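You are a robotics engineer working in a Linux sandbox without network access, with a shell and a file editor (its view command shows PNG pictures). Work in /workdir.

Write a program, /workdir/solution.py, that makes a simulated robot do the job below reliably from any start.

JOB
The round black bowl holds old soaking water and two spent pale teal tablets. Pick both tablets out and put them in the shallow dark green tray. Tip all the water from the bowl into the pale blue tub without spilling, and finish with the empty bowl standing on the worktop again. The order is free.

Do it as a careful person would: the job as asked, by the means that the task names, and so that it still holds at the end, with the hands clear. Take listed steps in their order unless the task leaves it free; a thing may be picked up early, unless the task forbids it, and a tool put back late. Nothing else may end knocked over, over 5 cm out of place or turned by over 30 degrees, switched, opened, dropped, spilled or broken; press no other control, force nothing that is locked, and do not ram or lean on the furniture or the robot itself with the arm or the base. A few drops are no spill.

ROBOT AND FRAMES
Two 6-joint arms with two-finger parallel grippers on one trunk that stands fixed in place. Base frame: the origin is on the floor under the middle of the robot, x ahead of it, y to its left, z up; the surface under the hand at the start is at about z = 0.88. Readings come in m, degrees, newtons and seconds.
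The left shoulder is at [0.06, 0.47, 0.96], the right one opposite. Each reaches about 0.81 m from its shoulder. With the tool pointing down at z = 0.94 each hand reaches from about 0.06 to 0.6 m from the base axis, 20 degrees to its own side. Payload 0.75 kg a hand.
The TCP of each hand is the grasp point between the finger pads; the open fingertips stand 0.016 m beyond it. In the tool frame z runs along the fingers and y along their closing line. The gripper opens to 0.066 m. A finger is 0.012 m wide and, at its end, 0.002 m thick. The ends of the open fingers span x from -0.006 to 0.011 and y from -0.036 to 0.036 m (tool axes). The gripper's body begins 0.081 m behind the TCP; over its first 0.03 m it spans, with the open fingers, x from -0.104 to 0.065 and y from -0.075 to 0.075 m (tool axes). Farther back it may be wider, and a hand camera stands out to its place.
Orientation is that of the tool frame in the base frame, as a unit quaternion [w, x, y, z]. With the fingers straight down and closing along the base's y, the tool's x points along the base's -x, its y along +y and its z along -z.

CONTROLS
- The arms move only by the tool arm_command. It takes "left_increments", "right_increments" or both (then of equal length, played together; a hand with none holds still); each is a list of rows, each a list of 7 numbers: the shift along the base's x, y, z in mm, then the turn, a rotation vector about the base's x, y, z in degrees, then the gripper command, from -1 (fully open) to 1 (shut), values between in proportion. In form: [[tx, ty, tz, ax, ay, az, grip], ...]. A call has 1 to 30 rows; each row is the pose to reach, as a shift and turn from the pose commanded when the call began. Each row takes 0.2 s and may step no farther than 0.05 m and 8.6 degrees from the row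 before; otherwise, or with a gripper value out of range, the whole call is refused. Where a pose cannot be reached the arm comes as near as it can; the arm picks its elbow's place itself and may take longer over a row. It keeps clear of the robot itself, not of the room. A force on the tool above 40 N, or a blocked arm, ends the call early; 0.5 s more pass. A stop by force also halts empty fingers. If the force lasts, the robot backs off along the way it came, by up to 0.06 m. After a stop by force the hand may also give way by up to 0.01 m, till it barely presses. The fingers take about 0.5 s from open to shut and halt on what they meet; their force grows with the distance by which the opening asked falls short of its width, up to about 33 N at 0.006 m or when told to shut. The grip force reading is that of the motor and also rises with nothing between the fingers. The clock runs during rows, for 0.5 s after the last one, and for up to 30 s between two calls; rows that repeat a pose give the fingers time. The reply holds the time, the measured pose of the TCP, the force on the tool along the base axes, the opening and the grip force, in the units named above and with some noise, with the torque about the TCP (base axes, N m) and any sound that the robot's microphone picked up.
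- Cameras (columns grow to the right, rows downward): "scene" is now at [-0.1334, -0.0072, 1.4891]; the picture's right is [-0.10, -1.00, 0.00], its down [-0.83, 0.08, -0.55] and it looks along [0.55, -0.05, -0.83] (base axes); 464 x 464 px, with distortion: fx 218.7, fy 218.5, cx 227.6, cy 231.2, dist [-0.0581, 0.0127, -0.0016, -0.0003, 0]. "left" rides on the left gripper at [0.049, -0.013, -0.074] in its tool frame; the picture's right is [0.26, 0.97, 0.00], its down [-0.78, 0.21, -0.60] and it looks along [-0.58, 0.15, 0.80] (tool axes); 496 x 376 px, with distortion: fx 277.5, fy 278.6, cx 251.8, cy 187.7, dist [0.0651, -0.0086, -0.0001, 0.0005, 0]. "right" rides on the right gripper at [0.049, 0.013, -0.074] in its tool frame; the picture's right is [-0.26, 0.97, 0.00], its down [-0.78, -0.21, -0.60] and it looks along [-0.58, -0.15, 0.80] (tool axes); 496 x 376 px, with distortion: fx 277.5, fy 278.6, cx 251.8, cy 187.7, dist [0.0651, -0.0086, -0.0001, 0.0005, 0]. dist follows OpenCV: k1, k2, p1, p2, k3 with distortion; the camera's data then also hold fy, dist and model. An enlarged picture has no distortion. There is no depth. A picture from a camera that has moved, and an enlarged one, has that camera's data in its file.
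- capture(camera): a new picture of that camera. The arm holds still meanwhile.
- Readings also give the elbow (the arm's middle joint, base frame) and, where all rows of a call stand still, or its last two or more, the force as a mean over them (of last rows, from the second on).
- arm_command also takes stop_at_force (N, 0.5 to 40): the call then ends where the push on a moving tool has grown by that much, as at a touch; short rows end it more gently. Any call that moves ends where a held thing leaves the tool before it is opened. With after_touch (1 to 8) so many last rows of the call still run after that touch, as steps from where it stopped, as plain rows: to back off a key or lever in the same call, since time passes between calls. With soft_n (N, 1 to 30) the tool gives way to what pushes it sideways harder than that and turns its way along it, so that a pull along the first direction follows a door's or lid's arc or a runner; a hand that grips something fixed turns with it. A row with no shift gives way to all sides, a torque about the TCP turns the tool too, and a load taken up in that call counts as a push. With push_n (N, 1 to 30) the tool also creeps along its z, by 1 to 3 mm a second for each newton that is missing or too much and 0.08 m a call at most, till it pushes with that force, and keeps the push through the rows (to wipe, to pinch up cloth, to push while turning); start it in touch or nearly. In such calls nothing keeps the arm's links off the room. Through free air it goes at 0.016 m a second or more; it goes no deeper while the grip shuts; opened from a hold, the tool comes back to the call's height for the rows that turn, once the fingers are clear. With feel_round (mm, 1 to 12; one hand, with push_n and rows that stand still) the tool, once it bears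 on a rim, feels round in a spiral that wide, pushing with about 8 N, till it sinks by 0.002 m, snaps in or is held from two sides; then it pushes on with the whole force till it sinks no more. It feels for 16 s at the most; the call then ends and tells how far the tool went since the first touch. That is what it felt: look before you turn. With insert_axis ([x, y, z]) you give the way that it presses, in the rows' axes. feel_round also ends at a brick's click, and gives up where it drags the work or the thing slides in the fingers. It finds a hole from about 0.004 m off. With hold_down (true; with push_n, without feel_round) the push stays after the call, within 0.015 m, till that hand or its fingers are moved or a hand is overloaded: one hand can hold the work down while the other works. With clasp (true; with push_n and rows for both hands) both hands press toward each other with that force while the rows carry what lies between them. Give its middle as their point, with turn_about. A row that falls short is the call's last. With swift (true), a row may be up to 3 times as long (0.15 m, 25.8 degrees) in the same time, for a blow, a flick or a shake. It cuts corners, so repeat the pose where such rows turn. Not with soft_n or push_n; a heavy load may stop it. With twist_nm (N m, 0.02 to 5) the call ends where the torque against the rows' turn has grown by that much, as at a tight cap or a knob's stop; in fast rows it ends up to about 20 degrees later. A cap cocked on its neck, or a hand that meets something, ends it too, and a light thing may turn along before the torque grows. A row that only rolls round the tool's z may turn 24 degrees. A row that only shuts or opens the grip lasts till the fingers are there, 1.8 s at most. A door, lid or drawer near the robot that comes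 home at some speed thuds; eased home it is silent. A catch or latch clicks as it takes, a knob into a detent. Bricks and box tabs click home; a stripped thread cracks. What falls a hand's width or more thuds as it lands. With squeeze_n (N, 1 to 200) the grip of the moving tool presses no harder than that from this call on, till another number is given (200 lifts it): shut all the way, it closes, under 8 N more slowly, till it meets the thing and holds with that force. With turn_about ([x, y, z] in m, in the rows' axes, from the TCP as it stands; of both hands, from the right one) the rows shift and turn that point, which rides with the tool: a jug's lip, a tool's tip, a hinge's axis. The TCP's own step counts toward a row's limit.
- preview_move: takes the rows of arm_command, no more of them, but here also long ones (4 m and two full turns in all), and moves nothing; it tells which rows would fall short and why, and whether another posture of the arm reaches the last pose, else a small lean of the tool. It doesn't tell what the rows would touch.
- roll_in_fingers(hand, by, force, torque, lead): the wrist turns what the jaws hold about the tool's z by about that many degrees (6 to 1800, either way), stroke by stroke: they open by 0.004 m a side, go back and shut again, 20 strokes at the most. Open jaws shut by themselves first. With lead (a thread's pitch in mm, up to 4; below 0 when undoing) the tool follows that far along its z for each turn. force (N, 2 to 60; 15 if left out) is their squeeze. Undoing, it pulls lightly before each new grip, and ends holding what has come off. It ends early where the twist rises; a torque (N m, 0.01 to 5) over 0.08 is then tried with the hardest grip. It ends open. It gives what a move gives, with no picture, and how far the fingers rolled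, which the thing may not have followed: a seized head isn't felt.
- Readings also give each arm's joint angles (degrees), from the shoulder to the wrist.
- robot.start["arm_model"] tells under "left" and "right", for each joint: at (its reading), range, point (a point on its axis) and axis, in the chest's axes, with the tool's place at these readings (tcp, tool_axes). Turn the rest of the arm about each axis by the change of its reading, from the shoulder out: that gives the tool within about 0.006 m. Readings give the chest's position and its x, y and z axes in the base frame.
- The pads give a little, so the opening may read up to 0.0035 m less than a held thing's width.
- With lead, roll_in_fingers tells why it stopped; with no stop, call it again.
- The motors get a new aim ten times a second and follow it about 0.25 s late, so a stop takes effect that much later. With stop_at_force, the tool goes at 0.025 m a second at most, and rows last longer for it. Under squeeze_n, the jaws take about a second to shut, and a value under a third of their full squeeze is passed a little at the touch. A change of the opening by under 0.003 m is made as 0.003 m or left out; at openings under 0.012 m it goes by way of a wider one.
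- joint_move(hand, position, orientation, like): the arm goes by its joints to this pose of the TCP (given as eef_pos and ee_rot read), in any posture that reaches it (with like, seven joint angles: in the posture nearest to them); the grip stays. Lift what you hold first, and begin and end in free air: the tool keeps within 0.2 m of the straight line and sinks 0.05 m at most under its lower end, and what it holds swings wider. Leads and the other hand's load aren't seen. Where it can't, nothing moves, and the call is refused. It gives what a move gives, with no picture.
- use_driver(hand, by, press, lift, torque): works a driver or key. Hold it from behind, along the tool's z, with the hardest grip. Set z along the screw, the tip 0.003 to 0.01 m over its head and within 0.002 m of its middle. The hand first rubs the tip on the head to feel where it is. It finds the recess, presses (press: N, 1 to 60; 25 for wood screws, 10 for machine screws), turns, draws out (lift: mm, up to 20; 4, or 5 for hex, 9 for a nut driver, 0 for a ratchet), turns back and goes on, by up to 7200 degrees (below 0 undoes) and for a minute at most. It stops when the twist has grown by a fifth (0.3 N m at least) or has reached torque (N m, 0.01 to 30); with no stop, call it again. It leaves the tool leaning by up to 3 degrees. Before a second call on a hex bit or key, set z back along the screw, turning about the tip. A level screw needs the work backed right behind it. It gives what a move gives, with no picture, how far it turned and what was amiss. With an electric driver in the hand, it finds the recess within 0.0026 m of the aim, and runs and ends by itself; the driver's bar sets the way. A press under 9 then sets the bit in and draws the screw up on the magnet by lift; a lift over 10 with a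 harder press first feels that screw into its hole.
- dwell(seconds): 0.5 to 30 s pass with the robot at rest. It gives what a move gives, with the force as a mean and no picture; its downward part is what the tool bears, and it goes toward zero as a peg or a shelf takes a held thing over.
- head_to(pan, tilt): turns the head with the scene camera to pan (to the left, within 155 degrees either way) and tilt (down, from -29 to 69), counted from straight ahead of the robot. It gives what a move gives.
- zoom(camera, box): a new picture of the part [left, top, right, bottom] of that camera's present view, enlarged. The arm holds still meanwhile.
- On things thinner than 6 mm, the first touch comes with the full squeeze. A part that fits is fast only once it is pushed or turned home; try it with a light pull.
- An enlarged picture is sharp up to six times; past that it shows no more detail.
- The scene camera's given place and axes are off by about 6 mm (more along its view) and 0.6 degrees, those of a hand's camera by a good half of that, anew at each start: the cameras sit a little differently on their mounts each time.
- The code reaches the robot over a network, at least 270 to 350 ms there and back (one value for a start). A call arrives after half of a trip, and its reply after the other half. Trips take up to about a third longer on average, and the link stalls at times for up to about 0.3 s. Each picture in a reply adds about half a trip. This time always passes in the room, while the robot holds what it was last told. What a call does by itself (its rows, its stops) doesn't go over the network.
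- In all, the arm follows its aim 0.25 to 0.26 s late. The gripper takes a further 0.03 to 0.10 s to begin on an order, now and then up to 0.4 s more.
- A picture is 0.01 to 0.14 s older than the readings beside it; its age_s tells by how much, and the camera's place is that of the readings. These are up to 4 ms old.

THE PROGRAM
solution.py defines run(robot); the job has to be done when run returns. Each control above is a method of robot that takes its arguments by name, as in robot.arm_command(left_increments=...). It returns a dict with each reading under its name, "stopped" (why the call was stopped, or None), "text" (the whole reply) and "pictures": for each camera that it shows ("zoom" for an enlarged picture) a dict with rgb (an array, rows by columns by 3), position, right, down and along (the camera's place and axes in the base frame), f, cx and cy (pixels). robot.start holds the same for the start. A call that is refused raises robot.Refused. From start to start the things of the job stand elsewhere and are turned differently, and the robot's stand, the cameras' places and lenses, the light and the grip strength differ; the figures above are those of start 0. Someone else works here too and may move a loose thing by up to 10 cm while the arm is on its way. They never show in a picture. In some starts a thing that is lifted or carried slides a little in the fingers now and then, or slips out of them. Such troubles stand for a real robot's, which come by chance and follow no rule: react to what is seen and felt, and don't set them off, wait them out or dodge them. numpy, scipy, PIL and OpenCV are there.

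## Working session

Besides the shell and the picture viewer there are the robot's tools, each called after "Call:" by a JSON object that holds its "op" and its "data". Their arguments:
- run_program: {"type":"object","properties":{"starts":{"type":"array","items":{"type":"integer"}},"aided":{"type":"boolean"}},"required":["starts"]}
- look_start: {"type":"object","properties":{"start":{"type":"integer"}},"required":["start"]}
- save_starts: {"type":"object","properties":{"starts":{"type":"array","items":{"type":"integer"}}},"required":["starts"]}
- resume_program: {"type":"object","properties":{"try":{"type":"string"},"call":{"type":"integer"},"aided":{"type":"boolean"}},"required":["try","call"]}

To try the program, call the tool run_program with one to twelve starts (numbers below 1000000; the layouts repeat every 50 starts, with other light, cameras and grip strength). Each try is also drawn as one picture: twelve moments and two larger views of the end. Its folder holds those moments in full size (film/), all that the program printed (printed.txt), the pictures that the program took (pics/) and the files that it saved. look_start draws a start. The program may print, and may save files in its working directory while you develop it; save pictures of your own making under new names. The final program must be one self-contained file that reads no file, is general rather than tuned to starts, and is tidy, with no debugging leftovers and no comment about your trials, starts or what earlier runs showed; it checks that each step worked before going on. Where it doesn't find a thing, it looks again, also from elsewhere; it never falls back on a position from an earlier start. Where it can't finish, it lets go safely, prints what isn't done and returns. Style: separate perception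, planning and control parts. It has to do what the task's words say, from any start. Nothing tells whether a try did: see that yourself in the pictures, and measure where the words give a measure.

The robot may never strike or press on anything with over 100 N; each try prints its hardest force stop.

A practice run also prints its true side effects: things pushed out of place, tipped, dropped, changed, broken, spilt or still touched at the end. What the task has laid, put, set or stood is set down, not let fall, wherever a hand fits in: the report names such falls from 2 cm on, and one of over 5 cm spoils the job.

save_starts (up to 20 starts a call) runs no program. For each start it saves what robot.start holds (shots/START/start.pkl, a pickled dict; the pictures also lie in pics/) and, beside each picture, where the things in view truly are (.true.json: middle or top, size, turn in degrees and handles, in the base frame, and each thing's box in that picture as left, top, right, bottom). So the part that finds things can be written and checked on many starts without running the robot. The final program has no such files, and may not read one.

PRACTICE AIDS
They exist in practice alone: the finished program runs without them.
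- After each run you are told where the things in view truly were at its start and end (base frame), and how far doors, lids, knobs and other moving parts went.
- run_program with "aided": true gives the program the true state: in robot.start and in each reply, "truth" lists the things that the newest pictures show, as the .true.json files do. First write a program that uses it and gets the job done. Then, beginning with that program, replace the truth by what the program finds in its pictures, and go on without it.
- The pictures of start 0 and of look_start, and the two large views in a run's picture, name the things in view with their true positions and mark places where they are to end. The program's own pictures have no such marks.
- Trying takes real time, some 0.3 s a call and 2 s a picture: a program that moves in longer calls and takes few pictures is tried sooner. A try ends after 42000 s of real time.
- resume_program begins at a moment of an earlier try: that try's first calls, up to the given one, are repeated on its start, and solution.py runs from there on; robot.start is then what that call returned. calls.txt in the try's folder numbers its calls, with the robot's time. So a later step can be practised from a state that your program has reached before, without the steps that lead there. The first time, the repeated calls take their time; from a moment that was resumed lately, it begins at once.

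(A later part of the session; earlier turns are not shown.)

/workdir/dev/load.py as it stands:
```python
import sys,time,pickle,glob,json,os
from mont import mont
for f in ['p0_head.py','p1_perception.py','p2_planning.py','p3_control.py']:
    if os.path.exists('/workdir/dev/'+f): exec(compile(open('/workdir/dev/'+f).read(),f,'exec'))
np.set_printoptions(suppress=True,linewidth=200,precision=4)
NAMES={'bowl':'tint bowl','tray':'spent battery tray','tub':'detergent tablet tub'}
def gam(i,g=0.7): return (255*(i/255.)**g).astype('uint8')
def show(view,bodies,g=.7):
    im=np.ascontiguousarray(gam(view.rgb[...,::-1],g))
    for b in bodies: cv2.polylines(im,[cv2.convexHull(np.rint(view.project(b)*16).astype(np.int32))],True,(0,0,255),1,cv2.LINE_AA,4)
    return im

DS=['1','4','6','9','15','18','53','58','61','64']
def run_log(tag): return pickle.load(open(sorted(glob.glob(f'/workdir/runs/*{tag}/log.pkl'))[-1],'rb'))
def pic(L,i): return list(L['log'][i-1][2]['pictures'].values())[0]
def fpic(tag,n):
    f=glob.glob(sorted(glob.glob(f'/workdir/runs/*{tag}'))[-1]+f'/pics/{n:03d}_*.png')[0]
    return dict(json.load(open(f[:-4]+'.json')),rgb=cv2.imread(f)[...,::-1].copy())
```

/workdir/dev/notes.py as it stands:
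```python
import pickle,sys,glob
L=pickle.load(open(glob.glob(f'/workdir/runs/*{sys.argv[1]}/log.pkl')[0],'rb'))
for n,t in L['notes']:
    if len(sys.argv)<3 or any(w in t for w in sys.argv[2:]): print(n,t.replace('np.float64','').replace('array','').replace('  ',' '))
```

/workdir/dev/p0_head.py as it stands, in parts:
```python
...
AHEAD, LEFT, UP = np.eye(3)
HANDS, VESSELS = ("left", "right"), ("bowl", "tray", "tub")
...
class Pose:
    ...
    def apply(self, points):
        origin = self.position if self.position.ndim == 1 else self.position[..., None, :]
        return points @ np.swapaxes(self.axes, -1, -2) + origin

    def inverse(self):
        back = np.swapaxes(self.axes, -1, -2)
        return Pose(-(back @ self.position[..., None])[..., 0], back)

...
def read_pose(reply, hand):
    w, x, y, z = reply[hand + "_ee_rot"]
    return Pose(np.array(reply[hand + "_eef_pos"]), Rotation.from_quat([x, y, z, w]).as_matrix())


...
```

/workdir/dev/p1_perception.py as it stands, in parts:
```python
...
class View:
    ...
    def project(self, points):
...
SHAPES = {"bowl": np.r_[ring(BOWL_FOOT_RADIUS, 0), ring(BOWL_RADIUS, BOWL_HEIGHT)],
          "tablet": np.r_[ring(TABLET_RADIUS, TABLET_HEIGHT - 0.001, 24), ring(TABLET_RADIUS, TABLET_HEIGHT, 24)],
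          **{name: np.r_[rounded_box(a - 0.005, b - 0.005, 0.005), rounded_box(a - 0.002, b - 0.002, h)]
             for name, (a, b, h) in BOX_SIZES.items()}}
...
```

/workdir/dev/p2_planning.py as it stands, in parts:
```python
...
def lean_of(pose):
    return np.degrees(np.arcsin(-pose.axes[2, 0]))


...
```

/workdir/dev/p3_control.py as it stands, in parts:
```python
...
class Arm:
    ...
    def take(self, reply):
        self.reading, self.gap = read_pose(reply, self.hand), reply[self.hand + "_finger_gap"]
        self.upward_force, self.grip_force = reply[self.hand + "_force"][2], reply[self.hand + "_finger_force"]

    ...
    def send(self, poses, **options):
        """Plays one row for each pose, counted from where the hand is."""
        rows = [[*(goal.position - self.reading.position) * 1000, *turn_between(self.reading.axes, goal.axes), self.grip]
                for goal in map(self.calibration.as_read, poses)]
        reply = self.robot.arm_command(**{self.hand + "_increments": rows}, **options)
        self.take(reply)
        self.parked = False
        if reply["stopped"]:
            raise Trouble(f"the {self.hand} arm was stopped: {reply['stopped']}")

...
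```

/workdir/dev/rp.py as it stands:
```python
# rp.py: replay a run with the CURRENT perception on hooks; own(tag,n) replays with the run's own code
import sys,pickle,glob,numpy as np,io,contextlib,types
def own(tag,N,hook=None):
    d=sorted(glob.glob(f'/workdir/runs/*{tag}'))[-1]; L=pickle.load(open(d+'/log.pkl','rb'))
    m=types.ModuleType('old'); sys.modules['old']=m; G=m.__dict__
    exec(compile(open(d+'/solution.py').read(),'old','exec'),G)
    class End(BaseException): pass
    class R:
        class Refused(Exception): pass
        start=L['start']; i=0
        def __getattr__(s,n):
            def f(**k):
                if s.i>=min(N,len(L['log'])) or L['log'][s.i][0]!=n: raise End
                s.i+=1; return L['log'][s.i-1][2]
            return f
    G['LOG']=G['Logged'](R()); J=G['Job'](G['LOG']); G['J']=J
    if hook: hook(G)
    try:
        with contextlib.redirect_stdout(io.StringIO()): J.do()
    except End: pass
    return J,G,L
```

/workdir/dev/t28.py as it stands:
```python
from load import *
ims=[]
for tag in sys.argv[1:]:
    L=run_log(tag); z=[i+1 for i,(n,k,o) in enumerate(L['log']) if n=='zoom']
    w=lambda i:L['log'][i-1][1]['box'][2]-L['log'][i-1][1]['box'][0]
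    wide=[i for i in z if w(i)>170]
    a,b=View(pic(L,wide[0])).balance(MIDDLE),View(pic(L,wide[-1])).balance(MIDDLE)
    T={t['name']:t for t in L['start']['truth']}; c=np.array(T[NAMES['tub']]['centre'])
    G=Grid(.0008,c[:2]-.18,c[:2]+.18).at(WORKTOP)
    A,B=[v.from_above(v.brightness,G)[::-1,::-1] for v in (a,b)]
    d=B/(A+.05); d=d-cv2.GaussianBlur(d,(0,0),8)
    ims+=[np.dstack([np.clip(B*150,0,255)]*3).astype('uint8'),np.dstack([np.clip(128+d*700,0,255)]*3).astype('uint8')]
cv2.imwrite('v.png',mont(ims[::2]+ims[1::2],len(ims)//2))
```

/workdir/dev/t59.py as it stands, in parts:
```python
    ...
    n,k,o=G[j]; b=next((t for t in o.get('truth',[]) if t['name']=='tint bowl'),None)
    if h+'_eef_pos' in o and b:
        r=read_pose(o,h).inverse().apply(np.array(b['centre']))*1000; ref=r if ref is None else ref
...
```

```bash
cd /workdir/dev; cat tr.py; python t58.py 031_start15 031_start18 031_start60 | cut -c1-400
```

```text
# tr.py RUN [lo hi] : changes of the true places during a run
import pickle,sys,glob,numpy as np
L=pickle.load(open(sorted(glob.glob(f'/workdir/runs/*{sys.argv[1]}/log.pkl'))[-1],'rb'))
lo,hi=(int(sys.argv[2]),int(sys.argv[3])) if len(sys.argv)>3 else (0,9999)
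S={'tint bowl':'bowl','spent battery tray':'tray','detergent tablet tub':'tub','cleaning tablet':'tab'}
last={}
for i,(n,k,o) in enumerate(L['log']):
    out=[]; cur={}
    for t in o.get('truth',[]):
        if t['name'] in S: cur.setdefault(S[t['name']],[]).append(np.r_[t['centre'],t['tilt']/3000])
    for key,vs in cur.items():
        for v in vs:
            if not any(np.abs(v-w).max()<.0016 for w in last.get(key,[])):
                out.append('%s(%.0f %.0f %.0f%s)'%(key,*v[:3]*1000,' t%.0f'%(v[3]*3000) if v[3] else '')); 
                l=last.setdefault(key,[])
                if len(l)>=(2 if key=='tab' else 1):
                    others=[w for w in l if not any(u is not v and np.abs(u-w).max()<.0016 for u in vs)] or l
                    w=min(others,key=lambda w:np.abs(v-w).max()); last[key]=l=[u for u in l if u is not w]
                l.append(v)
    if out and lo<=i+1<=hi: print(i+1,n[:4],*out,end=' | ')
print()
031/15 13.0>13.0 F0 1.9s | 9.7>10.1 F0 1.7s | 6.4>6.8 F4 1.8s | 3.1>6.1 F28 1.7s | 0.0>6.1 F28 1.6s | 
      212:[-8  1 35] g5.8 F0 t0
031/15 13.0>13.0 F0 1.9s | 9.7>10.1 F0 1.6s | 6.4>6.8 F1 1.9s | 3.1>5.8 F16 1.6s | 0.0>5.8 F33 1.7s | 
      311:[-8  2 30] g6.5 F0 t0
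031/15 13.0>13.0 F0 1.9s | 9.7>10.1 F0 1.6s | 6.4>6.8 F2 1.7s | 3.1>6.1 F27 1.9s | 0.0>6.1 F26 1.6s | 
     
031/15 13.0>13.0 F0 1.6s | 9.7>10.1 F0 1.7s | 6.4>6.8 F3 1.7s | 3.1>5.4 F13 1.8s | 0.0>5.0 F33 1.7s | 
      472:[ 3 -4 -5] g5.0 F33 t6 477:[ 9  1 -1] g5.0 F32 t6 479:[15  1  4] g5.0 F33 t24 491:[28 -8 16] g5.0 F32 t78 492:[ 29 -16  17] g5.0 F33 t96 494:[ 27 -11  16] g5.0 F33 t77
031/18 13.0>13.2 F0 1.9s | 9.7>9.7 F31 1.8s! | 
     
6.4>9.8 F20 1.7s | 3.1>9.6 F33 1.6s | 0.0>9.5 F33 1.7s | 
     
031/18 13.0>12.6 F0 1.9s | 9.7>9.5 F1 1.6s | 6.4>8.0 F4 2.2s! | 
     
3.1>6.4 F20 1.6s | 0.0>6.4 F20 1.6s | 
      267:[0 7 1] g5.1 F34 t8 284:[-18   7  40] g6.0 F0 t0
031/18 13.0>13.0 F0 1.9s | 9.7>9.3 F31 1.9s! | 
     
6.4>9.3 F17 1.7s | 3.1>9.1 F33 1.8s | 0.0>9.0 F33 1.6s | 
     
031/18 13.0>12.8 F0 1.9s | 9.7>9.6 F0 1.6s | 6.4>6.9 F0 1.9s | 3.1>3.9 F4 2.2s! | 
      421:[ 7 -2  1] g5.7 F1 t0
0.0>3.9 F5 6.4s | 
      421:[ 7 -2  1] g5.7 F1 t0
0.0>3.9 F4 1.6s | 
      421:[ 7 -2  1] g5.7 F1 t0
0.0>3.9 F5 1.7s | 
      421:[ 7 -2  1] g5.7 F1 t0
031/18 13.0>13.0 F0 1.8s | 9.7>10.0 F0 1.7s | 6.4>5.9 F0 1.6s | 3.1>3.7 F25 2.0s! | 
      462:[ 1 -1  5] g2.5 F20 t5 467:[3 5 3] g2.5 F21 t7 492:[4 2 8] g2.3 F20 t32 509:[ 4  0 13] g2.2 F20 t13 533:[ 3 -2 -7] g6.8 F1 t0
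0.0>3.3 F23 1.7s | 
      462:[ 1 -1  5] g2.5 F20 t5 467:[3 5 3] g2.5 F21 t7 492:[4 2 8] g2.3 F20 t32 509:[ 4  0 13] g2.2 F20 t13 533:[ 3 -2 -7] g6.8 F1 t0
031/60 13.0>13.3 F0 1.9s | 9.7>10.1 F0 1.7s | 6.4>7.4 F3 2.1s | 3.1>7.4 F4 6.5s | 0.0>7.4 F4 6.5s | 
     
0.0>7.4 F4 1.7s | 
     
0.0>7.4 F4 1.6s | 
     
031/60 13.0>12.9 F0 1.8s | 9.7>10.1 F0 1.7s | 6.4>6.6 F20 1.9s | 3.1>6.6 F20 1.7s | 0.0>6.6 F19 1.7s | 
      225:[-6  1 -5] g6.2 F18 t80 231:[-1  2 -5] g5.9 F18 t14
```

```bash
cd /workdir/dev; python notes.py 031_start18 take_bowl pour stand_bowl anything_moved TROUBLE lower | cut -c1-200 | tail -42
```

```text
145 take_bowl P[0.3002 0.1361 0.88 ] yaw20 lean-0
162 anything_moved False
165 anything_moved True
165 pour TROUBLE the bowl is sliding out of the fingers
177 anything_moved False
194 lower right miss [ -1.9  0.5 -14.8] F 2.7 P[0.279 0.1316 0.9749] yaw-85 lean-30 margin 0.0182
200 stand_bowl None
219 anything_moved False
231 lower right miss [ 0.7 -0.5 -1.2] F 4.9 P[0.2887 0.1168 0.9169] yaw-55 lean-30 margin 0.0383
234 set_gap TROUBLE the right arm was stopped: stopped in row 4 (right hand): the held thing left the tool; the commanded pose is now the measured one
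239 take_bowl P[0.3273 0.1398 0.88 ] yaw30 lean-0
256 anything_moved True
256 pour TROUBLE the bowl is sliding out of the fingers
268 anything_moved False
283 lower right miss [ 0.1  1.2 -14.5] F 5.0 P[0.2791 0.1342 0.9654] yaw-84 lean-30 margin 0.0235
289 stand_bowl None
307 anything_moved True
316 anything_moved False
328 lower right miss [-0.1 0.4 -0.3] F 2.9 P[0.289 0.1157 0.9169] yaw-58 lean-30 margin 0.0417
330 set_gap TROUBLE the right arm was stopped: stopped in row 4 (right hand): the held thing left the tool; the commanded pose is now the measured one
336 take_bowl P[0.3286 0.137 0.88 ] yaw27 lean-0
353 anything_moved True
353 pour TROUBLE the bowl is sliding out of the fingers
366 anything_moved True
380 lower right miss [ -0.5 -0.6 -18.1] F 3.0 P[0.2831 0.1217 0.9988] yaw-83 lean-30 margin 0.0269
385 stand_bowl None
403 anything_moved False
413 lower right miss [-1.4 -1.2 -3.9] F 4.1 P[0.3617 0.105 0.9205] yaw35 lean30 margin 0.0407
417 set_gap TROUBLE the right arm was stopped: stopped in row 4 (right hand): the held thing left the tool; the commanded pose is now the measured one
424 take_bowl TROUBLE the fingers did not get a firm hold of the bowl
444 anything_moved False
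453 lower right miss [-0.6 0.8 0.1] F 5.8 P[0.3592 0.1018 0.9205] yaw45 lean30 margin 0.046
457 set_gap TROUBLE the right arm was stopped: stopped in row 4 (right hand): the held thing left the tool; the commanded pose is now the measured one
461 take_bowl P[0.3207 0.1267 0.88 ] yaw140 lean-0
477 anything_moved True
488 anything_moved False
491 anything_moved False
497 pour None
512 anything_moved False
532 lower right miss [ 1.3 1.8 -9.1] F 17.9 P[0.3592 0.1018 0.9333] yaw45 lean30 margin 0.0437
538 stand_bowl None
541 anything_moved True
```

```bash
cd /workdir/dev; cat > t65.py <<'E'
# slide_of calls of some runs -> v.png
from load import *
from rp import own
ims=[]
for tag in sys.argv[1:]:
    out=[]
    def hook(G):
        f=G['slide_of']
        def w(v,b):
            r=f(v,b); o=G['LOG'].log[-1][2]; out.append((len(G['LOG'].log),v,b,r,next(t for t in o['truth'] if t['name']=='tint bowl'))); return r
        G['slide_of']=w
    own(tag,9999,hook)
    print(tag,*['%d:%.0f(true %.0f t%d)'%(n,r*1000,(b.apply(.03*UP)-t['centre'])@b.axes[:,2]*1000,t['tilt']) for n,v,b,r,t in out])
    for n,v,b,r,t in out:
        if r>.012 and len(ims)<8:
            v.__class__=View; im=show(v,[b.apply(SHAPES['bowl'])]); im[~v.open]=im[~v.open]//2+np.uint8([60,0,0])
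            cv2.polylines(im,[cv2.convexHull(np.rint(v.project(b.apply(SHAPES['bowl']-r*UP))).astype(np.int32))],True,(0,255,255),1)
            x,y=v.project(b.apply(.02*UP)).astype(int); im=cv2.copyMakeBorder(im,70,70,70,70,0)[y:y+140,x:x+140]
            ims.append(cv2.putText(cv2.resize(im,None,fx=2,fy=2),'%s %d'%(tag[9:],n),(3,14),0,.5,(255,255,255)))
ims+=[0*ims[0]]*(8-len(ims)); cv2.imwrite('v.png',np.vstack([np.hstack(ims[:4]),np.hstack(ims[4:])]))
E
python t65.py 031_start15 031_start18 031_start60 031_start17 031_start19 031_start50; python tr.py 031_start15 200 214 | cut -c1-400;  python tr.py 031_start18 190 200 | cut -c1-400
```

```text
031_start15 176:-12(true -1 t29) 178:46(true -1 t31) 193:0(true -50 t2) 274:-2(true 2 t28) 276:44(true 2 t31) 291:0(true -45 t2) 372:-9(true -2 t27) 374:54(true -2 t29) 390:0(true -60 t4) 412:0(true 76 t0) 482:0(true -2 t24) 487:0(true -1 t27) 506:-2(true -6 t6) 509:-1(true -7 t6)
031_start18 162:0(true -6 t17) 165:58(true -6 t20) 177:0(true -63 t14) 256:48(true -10 t27) 268:0(true -57 t8) 353:82(true -5 t26) 366:0(true -85 t9) 477:13(true -1 t26) 488:5(true -13 t26) 491:4(true -13 t29) 512:5(true -8 t13)
031_start60 217:0(true -6 t28) 221:0(true -6 t30) 249:0(true -8 t6)
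031_start17 169:-11(true -11 t24) 172:-10(true -12 t28) 195:0(true -10 t6)
031_start19 194:-3(true -1 t28) 196:-5(true -1 t31) 225:1(true -4 t4)
031_start50 196:0(true -8 t21) 199:0(true -9 t24) 219:-21(true -6 t9)
200 arm_ bowl(400 37 967 t2) | 202 arm_ bowl(402 38 968 t3) | 204 arm_ bowl(401 37 966 t2) | 205 arm_ bowl(402 36 962 t2) | 206 arm_ bowl(403 38 960 t2) | 207 arm_ bowl(402 38 956 t2) | 208 arm_ bowl(402 37 950 t2) | 209 arm_ bowl(401 37 948 t2) | 211 arm_ bowl(401 38 945 t2) | 212 arm_ bowl(408 41 910) | 
190 arm_ bowl(313 128 967 t14) | 191 arm_ bowl(312 127 963 t14) | 193 arm_ bowl(311 129 959 t14) | 195 arm_ bowl(315 134 910) | 
```

View /workdir/dev/v.png

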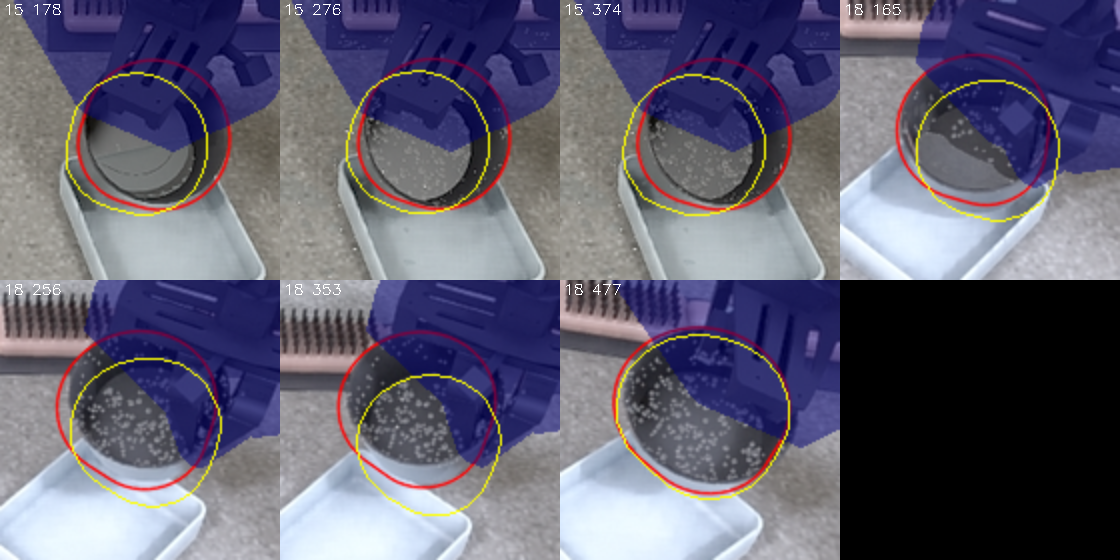

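```bash
cd /workdir/dev
cat > t66.py <<'E'
# per bowl pinch: lean, gap, true tilt when carried, max tilt, bowl shift at the pinch, bowl-in-tool change at the end
from load import *
for tag in sys.argv[1:]:
    L=run_log(tag); G=L['log']; B=lambda o:next((t for t in o.get('truth',[]) if t['name']=='tint bowl'),None)
    for i,(n,k,o) in enumerate(G):
        if n=='dwell' and k['seconds']>10:
            h=min(HANDS,key=lambda h:o[h+'_finger_gap']); j=i
            while not(G[j][0]=='arm_command' and G[j][2][h+'_finger_gap']>.02): j-=1
            b0,b1=B(G[j][2]),B(o); p=read_pose(o,h); rel=p.inverse().apply(np.array(b1['centre'])); T=[]; R=[]
            for n2,k2,o2 in G[i:]:
                if h+'_eef_pos' in o2 and B(o2):
                    if o2[h+'_finger_gap']>o[h+'_finger_gap']+.002 or o2[h+'_finger_force']<3: break
                    T.append(B(o2)['tilt']); R.append(read_pose(o2,h).inverse().apply(np.array(B(o2)['centre']))-rel)
            print(tag.replace('_start','/'),i+1,h[0],'lean %3.0f gap %.1f F%.0f'%(lean_of(p),o[h+'_finger_gap']*1000,o[h+'_finger_force']),'moved %.0f t%d'%(np.linalg.norm(np.subtract(b1['centre'],b0['centre']))*1000,b1['tilt']),'carry t',T[3:6],'max',max(T),'end',T[-1],(R[-1]*1000).round().astype(int))
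E
python t66.py 029_start{54,60,11,12,13,14} 031_start{60,15,17,18,19,50}; python t28.py 031_start{60,17,19,50}
```

```text
029/54 143 l lean  -3 gap 2.4 F23 moved 8 t0 carry t [2, 1, 0] max 2 end 1 [ 0 -2  0]
029/54 202 r lean  -8 gap 3.7 F23 moved 4 t3 carry t [5, 5, 5] max 102 end 7 [ 3  1 -3]
029/60 143 r lean -31 gap 4.3 F3 moved 7 t1 carry t [0, 0, 1] max 2 end 1 [-5  1 15]
029/60 200 r lean -18 gap 2.3 F23 moved 7 t1 carry t [3, 4, 3] max 103 end 4 [-8  0 18]
029/11 146 r lean -28 gap 6.5 F26 moved 4 t1 carry t [1, 7, 6] max 96 end 1 [ 0 -1 -2]
029/12 140 r lean  29 gap 4.6 F33 moved 3 t1 carry t [1, 1, 2] max 101 end 2 [1 0 0]
029/13 195 r lean -21 gap 5.3 F20 moved 4 t2 carry t [3, 3, 2] max 94 end 9 [ 8  3 -5]
029/14 242 r lean -19 gap 5.0 F25 moved 2 t1 carry t [4, 4, 4] max 89 end 20 [1 0 4]
031/60 190 r lean -31 gap 6.6 F20 moved 8 t2 carry t [3, 3, 3] max 98 end 3 [ 1 -1 -2]
031/15 154 r lean -19 gap 6.1 F27 moved 3 t1 carry t [2, 1, 2] max 31 end 2 [1 0 1]
031/15 253 r lean -19 gap 5.8 F33 moved 3 t2 carry t [2, 2, 2] max 31 end 3 [2 2 0]
031/15 351 r lean -19 gap 6.1 F26 moved 2 t2 carry t [3, 3, 3] max 29 end 4 [3 1 0]
031/15 466 l lean  32 gap 5.0 F33 moved 6 t6 carry t [7, 6, 6] max 96 end 6 [0 0 0]
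031/17 148 r lean -16 gap 4.0 F27 moved 5 t5 carry t [5, 5, 6] max 98 end 7 [1 0 0]
031/18 144 r lean -31 gap 9.2 F33 moved 8 t4 carry t [14, 14, 14] max 20 end 14 [10  5  6]
031/18 238 r lean -31 gap 6.3 F20 moved 9 t6 carry t [7, 6, 6] max 27 end 8 [0 6 0]
031/18 335 r lean -31 gap 8.8 F33 moved 7 t3 carry t [3, 4, 4] max 26 end 12 [6 7 6]
031/18 460 r lean  30 gap 3.2 F23 moved 5 t5 carry t [7, 8, 7] max 96 end 2 [ 4  0 10]
031/19 167 r lean -32 gap 6.1 F18 moved 9 t2 carry t [3, 3, 2] max 101 end 5 [1 0 0]
031/50 180 r lean -32 gap 9.1 F33 moved 9 t1 carry t [9, 9, 10] max 93 end 14 [ 12   0 -11]
```

View /workdir/dev/v.png

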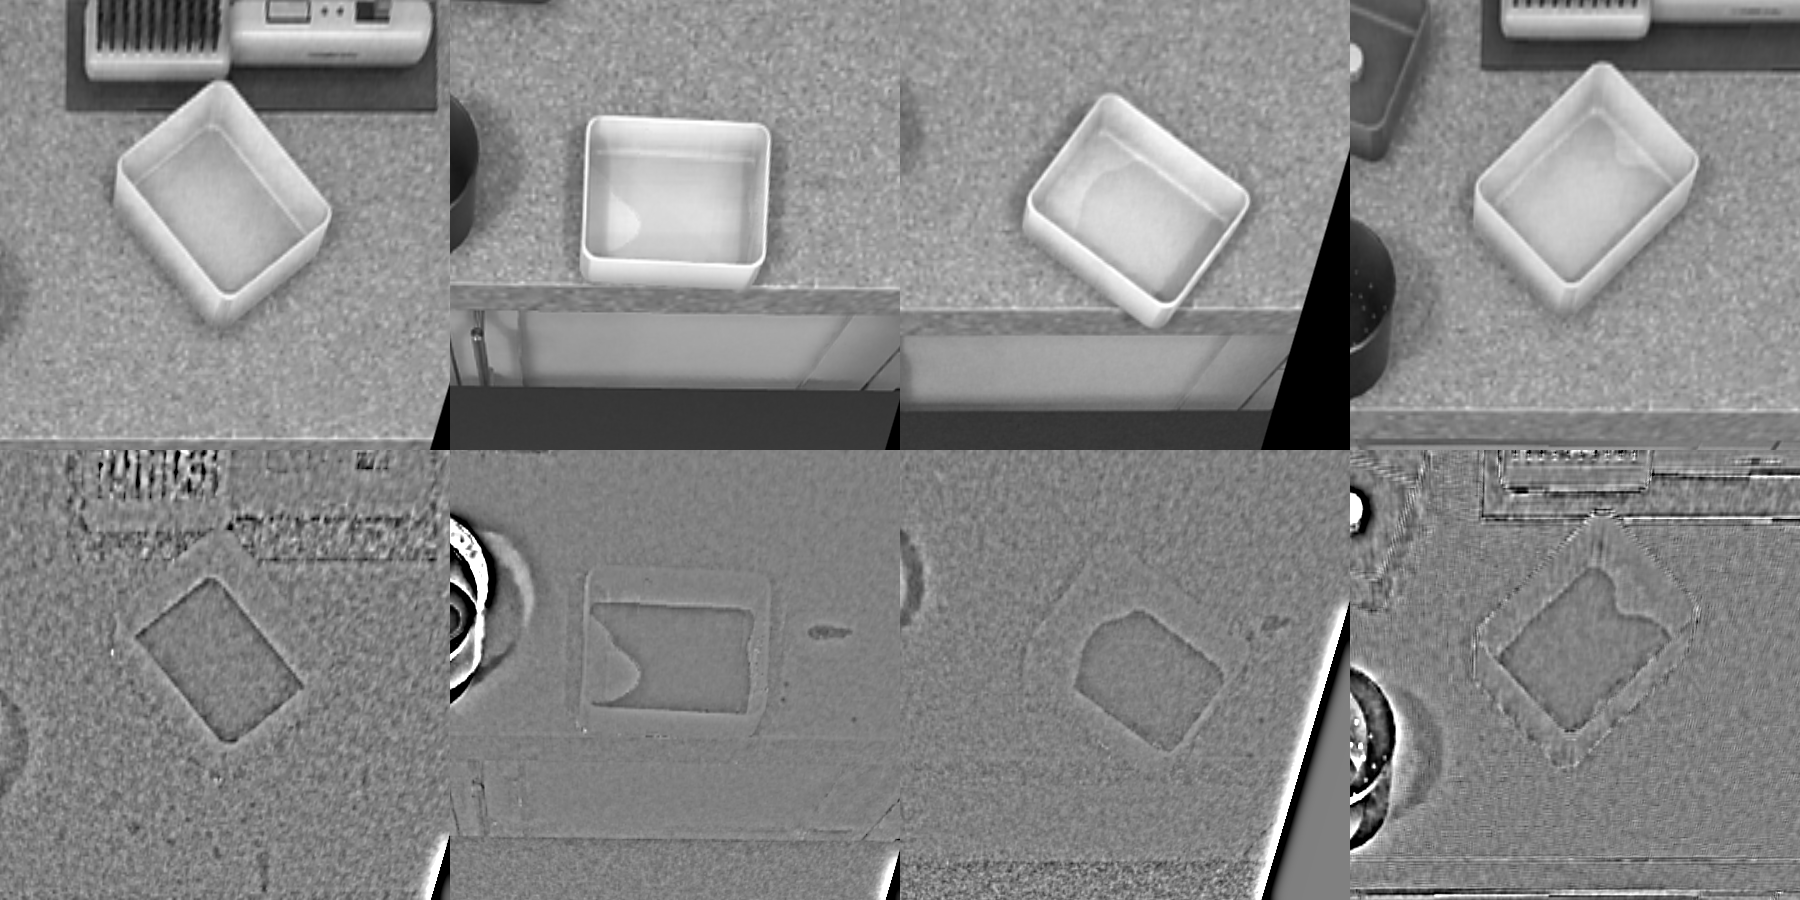

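```bash
cd /workdir/dev; cat mkres.py; cat s_do.py; python - <<'E'
from load import *
L=run_log('031_start60'); G=L['log']
for j,(n,k,o) in enumerate(G):
    if k.get('squeeze_n')==200 and j<170: print(j+1,np.round(k['right_increments'][0],2),o['clock'],o['right_finger_gap'],o['right_finger_force'],o['right_force'],[l for l in o['text'].split('\n') if not l.startswith(('left','right','clock','chest','head'))])
E
```

```text
# mkres.py RUN CALL snippet.py : builds solution.py = parts + dev_log + state of that run at that call + snippet (defines go(J))
import sys,pickle,glob,zlib,base64,numpy as np,io,contextlib
d=sorted(glob.glob(f'/workdir/runs/*{sys.argv[1]}'))[-1]; N=int(sys.argv[2]); L=pickle.load(open(d+'/log.pkl','rb'))
G={'__name__':'old'}; import types; m=types.ModuleType('old'); sys.modules['old']=m; G=m.__dict__
exec(compile(open(d+'/solution.py').read(),'old','exec'),G)
class End(BaseException): pass
class R:
    class Refused(Exception): pass
    start=L['start']; i=0
    def __getattr__(s,n):
        def f(**k):
            if s.i>=N: raise End
            assert L['log'][s.i][0]==n
            s.i+=1; return L['log'][s.i-1][2]
        return f
G['LOG']=G['Logged'](R()); J=G['Job'](G['LOG'])
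try:
    with contextlib.redirect_stdout(io.StringIO()): J.do()
except End: pass
P=lambda p:None if p is None else (p.position,p.axes)
last={}
for n,k,o in L['log'][:N]: last.update({a:b for a,b in o.items() if a.startswith(('left_','right_'))})
wide=[o for n,k,o in L['log'][:N] if n=='capture' and k['camera']=='scene'][-1]['pictures']['scene']
S=dict(start=L['start'],last=last,wide=wide,vessels={n:(v.foot,v.yaw) for n,v in J.scene.vessels.items()},tablets=[t.foot for t in J.scene.tablets],
  grain=J.worktop.grain.astype('float16'),bare=J.worktop.bare,eye=J.worktop.eye,offset=J.head.offset,hold=P(J.hold),carrier=J.carrier and J.carrier.hand,
  arms={a.hand:([(P(r),P(c)) for r,c in a.calibration.looks],a.calibration.offsets,a.calibration.unexplained,a.reach.shoulder,P(a.mount),a.mount_support,a.grip,a.parked) for a in J.arms},flags=(J.tablets_placed,J.poured,J.bowl_stands,J.setbacks),boxes=[k['box'] for n,k,o in L['log'][:N] if n=='zoom'])
src=''.join(open(f'/workdir/dev/{f}').read() for f in ['p0_head.py','p1_perception.py','p2_planning.py','p3_control.py','dev_log.py'])
src+='\nimport zlib,base64\nS=pickle.loads(zlib.decompress(base64.b64decode(%r)))\n'%base64.b64encode(zlib.compress(pickle.dumps(S)))
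src+='''
def _run(robot):
    robot.start=S['start']; J=Job(robot)
    for a in J.arms:
        a.take(S['last']); c=a.calibration; looks,c.offsets,c.unexplained,a.reach.shoulder,m,a.mount_support,a.grip,a.parked=S['arms'][a.hand]; a.mount=Pose(*m); c.looks=[(Pose(*r),Pose(*q)) for r,q in looks]
        if a.hand==S['carrier']: J.carrier=a
    J.hold=S['hold'] and Pose(*S['hold'])
    J.worktop=WorktopMap.__new__(WorktopMap); J.worktop.__dict__.update(grain=S['grain'].astype('float32'),bare=S['bare'],eye=S['eye'])
    J.head.offset,J.head.bare=S['offset'],S['bare']; J.head.wide=J.head.corrected(S['wide'])
    J.scene=Scene({n:Thing(n,*v) for n,v in S['vessels'].items()},J.worktop); J.scene.tablets=[Thing('tablet',f) for f in S['tablets']]
    J.tablets_placed,J.poured,J.bowl_stands,J.setbacks=S['flags']
    try: go(J)
    except (Trouble,robot.Refused) as e: print('trouble',e)
'''+open(sys.argv[3]).read()
open('/workdir/solution.py','w').write(src); print(len(src),S['carrier'],S['vessels'])
def go(J): J.do()
140 [-0.   -0.   -0.   -0.   -0.   -0.    0.61] 229.5 0.0133 0.1 [-3.0, -4.0, 3.3] []
141 [-0.   -0.   -0.   -0.   -0.   -0.    0.71] 231.2 0.0101 0.0 [-7.1, -9.0, 2.3] []
142 [-0.   -0.   -0.   -0.   -0.   -0.    0.81] 233.3 0.0074 3.4 [-10.4, -16.3, -0.3] []
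143 [-0.   -0.   -0.   -0.   -0.   -0.    0.91] 239.8 0.0074 3.7 [-5.6, -11.6, 1.7] []
144 [-0. -0. -0. -0. -0. -0.  1.] 246.3 0.0074 4.0 [-3.8, -8.0, 2.9] []
145 [-0. -0. -0. -0. -0. -0.  1.] 248.0 0.0074 3.7 [-4.1, -6.4, 3.6] []
146 [-0. -0. -0. -0. -0. -0.  1.] 249.6 0.0074 3.9 [-3.5, -6.8, 2.4] []
```

```bash
cd /workdir/dev; cat > ../solution.py <<'E'
def run(robot):
    def g(gap,n=4,dz=0,**k):
        t=robot.arm_command(right_increments=[[0,0,dz,0,0,0,1-2*gap/.066]]*n,**k)
        print(gap,n,dz,k,'->',t['clock'],t['right_finger_gap'],t['right_finger_force'],t['right_force'],t['stopped'])
        return t['right_finger_force']
    g(.0031); g(0.0)
    if g(0.0)<10: g(0.0,dz=.5)
    for rep in range(3):
        g(.016)
        for gap in (.013,.0097,.0064,.0031,0.0): g(gap)
E
```

```text
(no output)
```

Call:
{"op": "resume_program", "data": {"try": "031_start60", "call": 142, "aided": true}}

```text
start 60: the program ran to its end; ended at 281 s after 22 calls; force stops 0; side effects: tint bowl is still touched; picture: runs/032_start60/film.png
truly, at the start (base frame, m): cleaning tablet middle [0.371, 0.111, 0.888], turned 163.0 degrees; spent battery tray middle [0.561, 0.107, 0.895], turned -112.0 degrees; cleaning tablet middle [0.401, 0.101, 0.888], turned 163.0 degrees; tint bowl middle [0.386, 0.106, 0.91], turned 163.0 degrees; detergent tablet tub middle [0.457, -0.15, 0.897], turned -141.0 degrees; brush cup middle [0.448, -0.53, 0.928], turned 0.0 degrees; powder brush middle [0.42, -0.65, 0.888], turned 0.0 degrees; powder brush middle [0.42, -0.685, 0.888], turned 0.0 degrees; press-on nail holder middle [0.578, 0.28, 0.894], turned -90.0 degrees; comb middle [0.583, -0.45, 0.883], turned -90.0 degrees; press-on nail holder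 middle [0.633, 0.28, 0.894], turned -90.0 degrees
truly, at the end (base frame, m): cleaning tablet middle [0.591, 0.104, 0.887], turned 175.0 degrees; spent battery tray middle [0.561, 0.107, 0.895], turned -112.0 degrees; cleaning tablet middle [0.557, 0.101, 0.887], turned 132.0 degrees; tint bowl middle [0.373, 0.095, 0.912], turned 165.0 degrees; detergent tablet tub middle [0.457, -0.15, 0.897], turned -141.0 degrees; press-on nail holder middle [0.578, 0.28, 0.894], turned -90.0 degrees; press-on nail holder middle [0.633, 0.28, 0.894], turned -90.0 degrees; nail lamp start button middle [0.593, 0.415, 0.968], slid to -0.0 (shut 0.0, open 0.003); heated hair brush middle [0.598, -0.18, 0.901], turned -90.0 degrees; powder compact lid middle [0.703, 0.03, 0.895], turned to -0.0 degrees (shut 0.0, open 125.0); powder compact middle [0.703, 0.03, 0.885], turned -82.0 degrees; heat mat middle [0.598, -0.18, 0.881], turned -90.0 degrees; nail polish cap middle [0.596, 0.615, 0.936], turned -63.0 degrees; nail lamp middle [0.623, 0.46, 0.922], turned -90.0 degrees; nail polish bottle middle [0.596, 0.615, 0.905], turned -63.0 degrees; nail polish cap middle [0.608, 0.66, 0.936], turned -72.0 degrees
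truly, parts that move: powder compact lid turns from 0 (shut) to 125 (open) degrees: -0 at the start, -0 to -0 on the way, -0 at the end; make-up mirror switch slides from 0 (shut) to 13 (open) mm: 0 at the start, 0 to 0 on the way, 0 at the end; brush washer start button slides from 0 (shut) to 3 (open) mm: -0 at the start, -0 to -0 on the way, -0 at the end; make-up mirror head turns from 0 (shut) to 30 (open) degrees: 0 at the start, 0 to 0 on the way, 0 at the end; nail lamp start button slides from 0 (shut) to 3 (open) mm: -0 at the start, -0 to -0 on the way, -0 at the end
0.0031 4 0 {} -> 239.8 0.0074 3.4 [-6.1, -10.6, 1.4] None
0.0 4 0 {} -> 246.3 0.0074 3.8 [-3.5, -8.0, 3.6] None
0.0 4 0 {} -> 247.9 0.0074 3.6 [-4.1, -6.3, 2.6] None
0.0 4 0.5 {} -> 249.6 0.0074 4.1 [1.7, 3.1, 5.3] None
0.016 4 0 {} -> 251.3 0.0164 0.8 [6.0, 9.4, 5.5] None
0.013 4 0 {} -> 253.1 0.0137 0.0 [2.6, 5.4, 4.5] None
0.0097 4 0 {} -> 254.8 0.0094 0.6 [4.0, 5.0, 5.5] None
0.0064 4 0 {} -> 257.1 0.009 15.3 [3.5, 4.9, 4.3] None
0.0031 4 0 {} -> 258.8 0.009 15.3 [3.3, 3.7, 4.2] None
0.0 4 0 {} -> 260.4 0.009 15.7 [1.8, 2.8, 5.0] None
0.016 4 0 {} -> 262.4 0.016 0.1 [3.2, 3.9, 3.5] None
0.013 4 0 {} -> 264.0 0.0129 0.1 [2.2, 1.8, 3.6] None
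0.0097 4 0 {} -> 265.7 0.0101 0.2 [-3.5, -3.9, 1.8] None
0.0064 4 0 {} -> 267.6 0.0082 13.7 [-1.5, -2.0, 1.8] None
0.0031 4 0 {} -> 269.2 0.0082 14.3 [-2.0, -1.6, 1.7] None
0.0 4 0 {} -> 270.9 0.0082 13.4 [-1.5, -2.4, 1.5] None
0.016 4 0 {} -> 272.8 0.016 0.1 [1.8, 3.1, 1.8] None
0.013 4 0 {} -> 274.5 0.0129 0.2 [-1.8, -3.5, 1.0] None
0.0097 4 0 {} -> 276.1 0.0101 1.2 [-2.7, -3.0, 1.3] None
0.0064 4 0 {} -> 277.9 0.0086 13.7 [-2.2, -3.1, 2.7] None
0.0031 4 0 {} -> 279.5 0.0082 13.0 [-1.0, -3.5, 2.1] None
0.0 4 0 {} -> 281.3 0.0082 13.4 [-1.9, -3.0, 2.6] None
```

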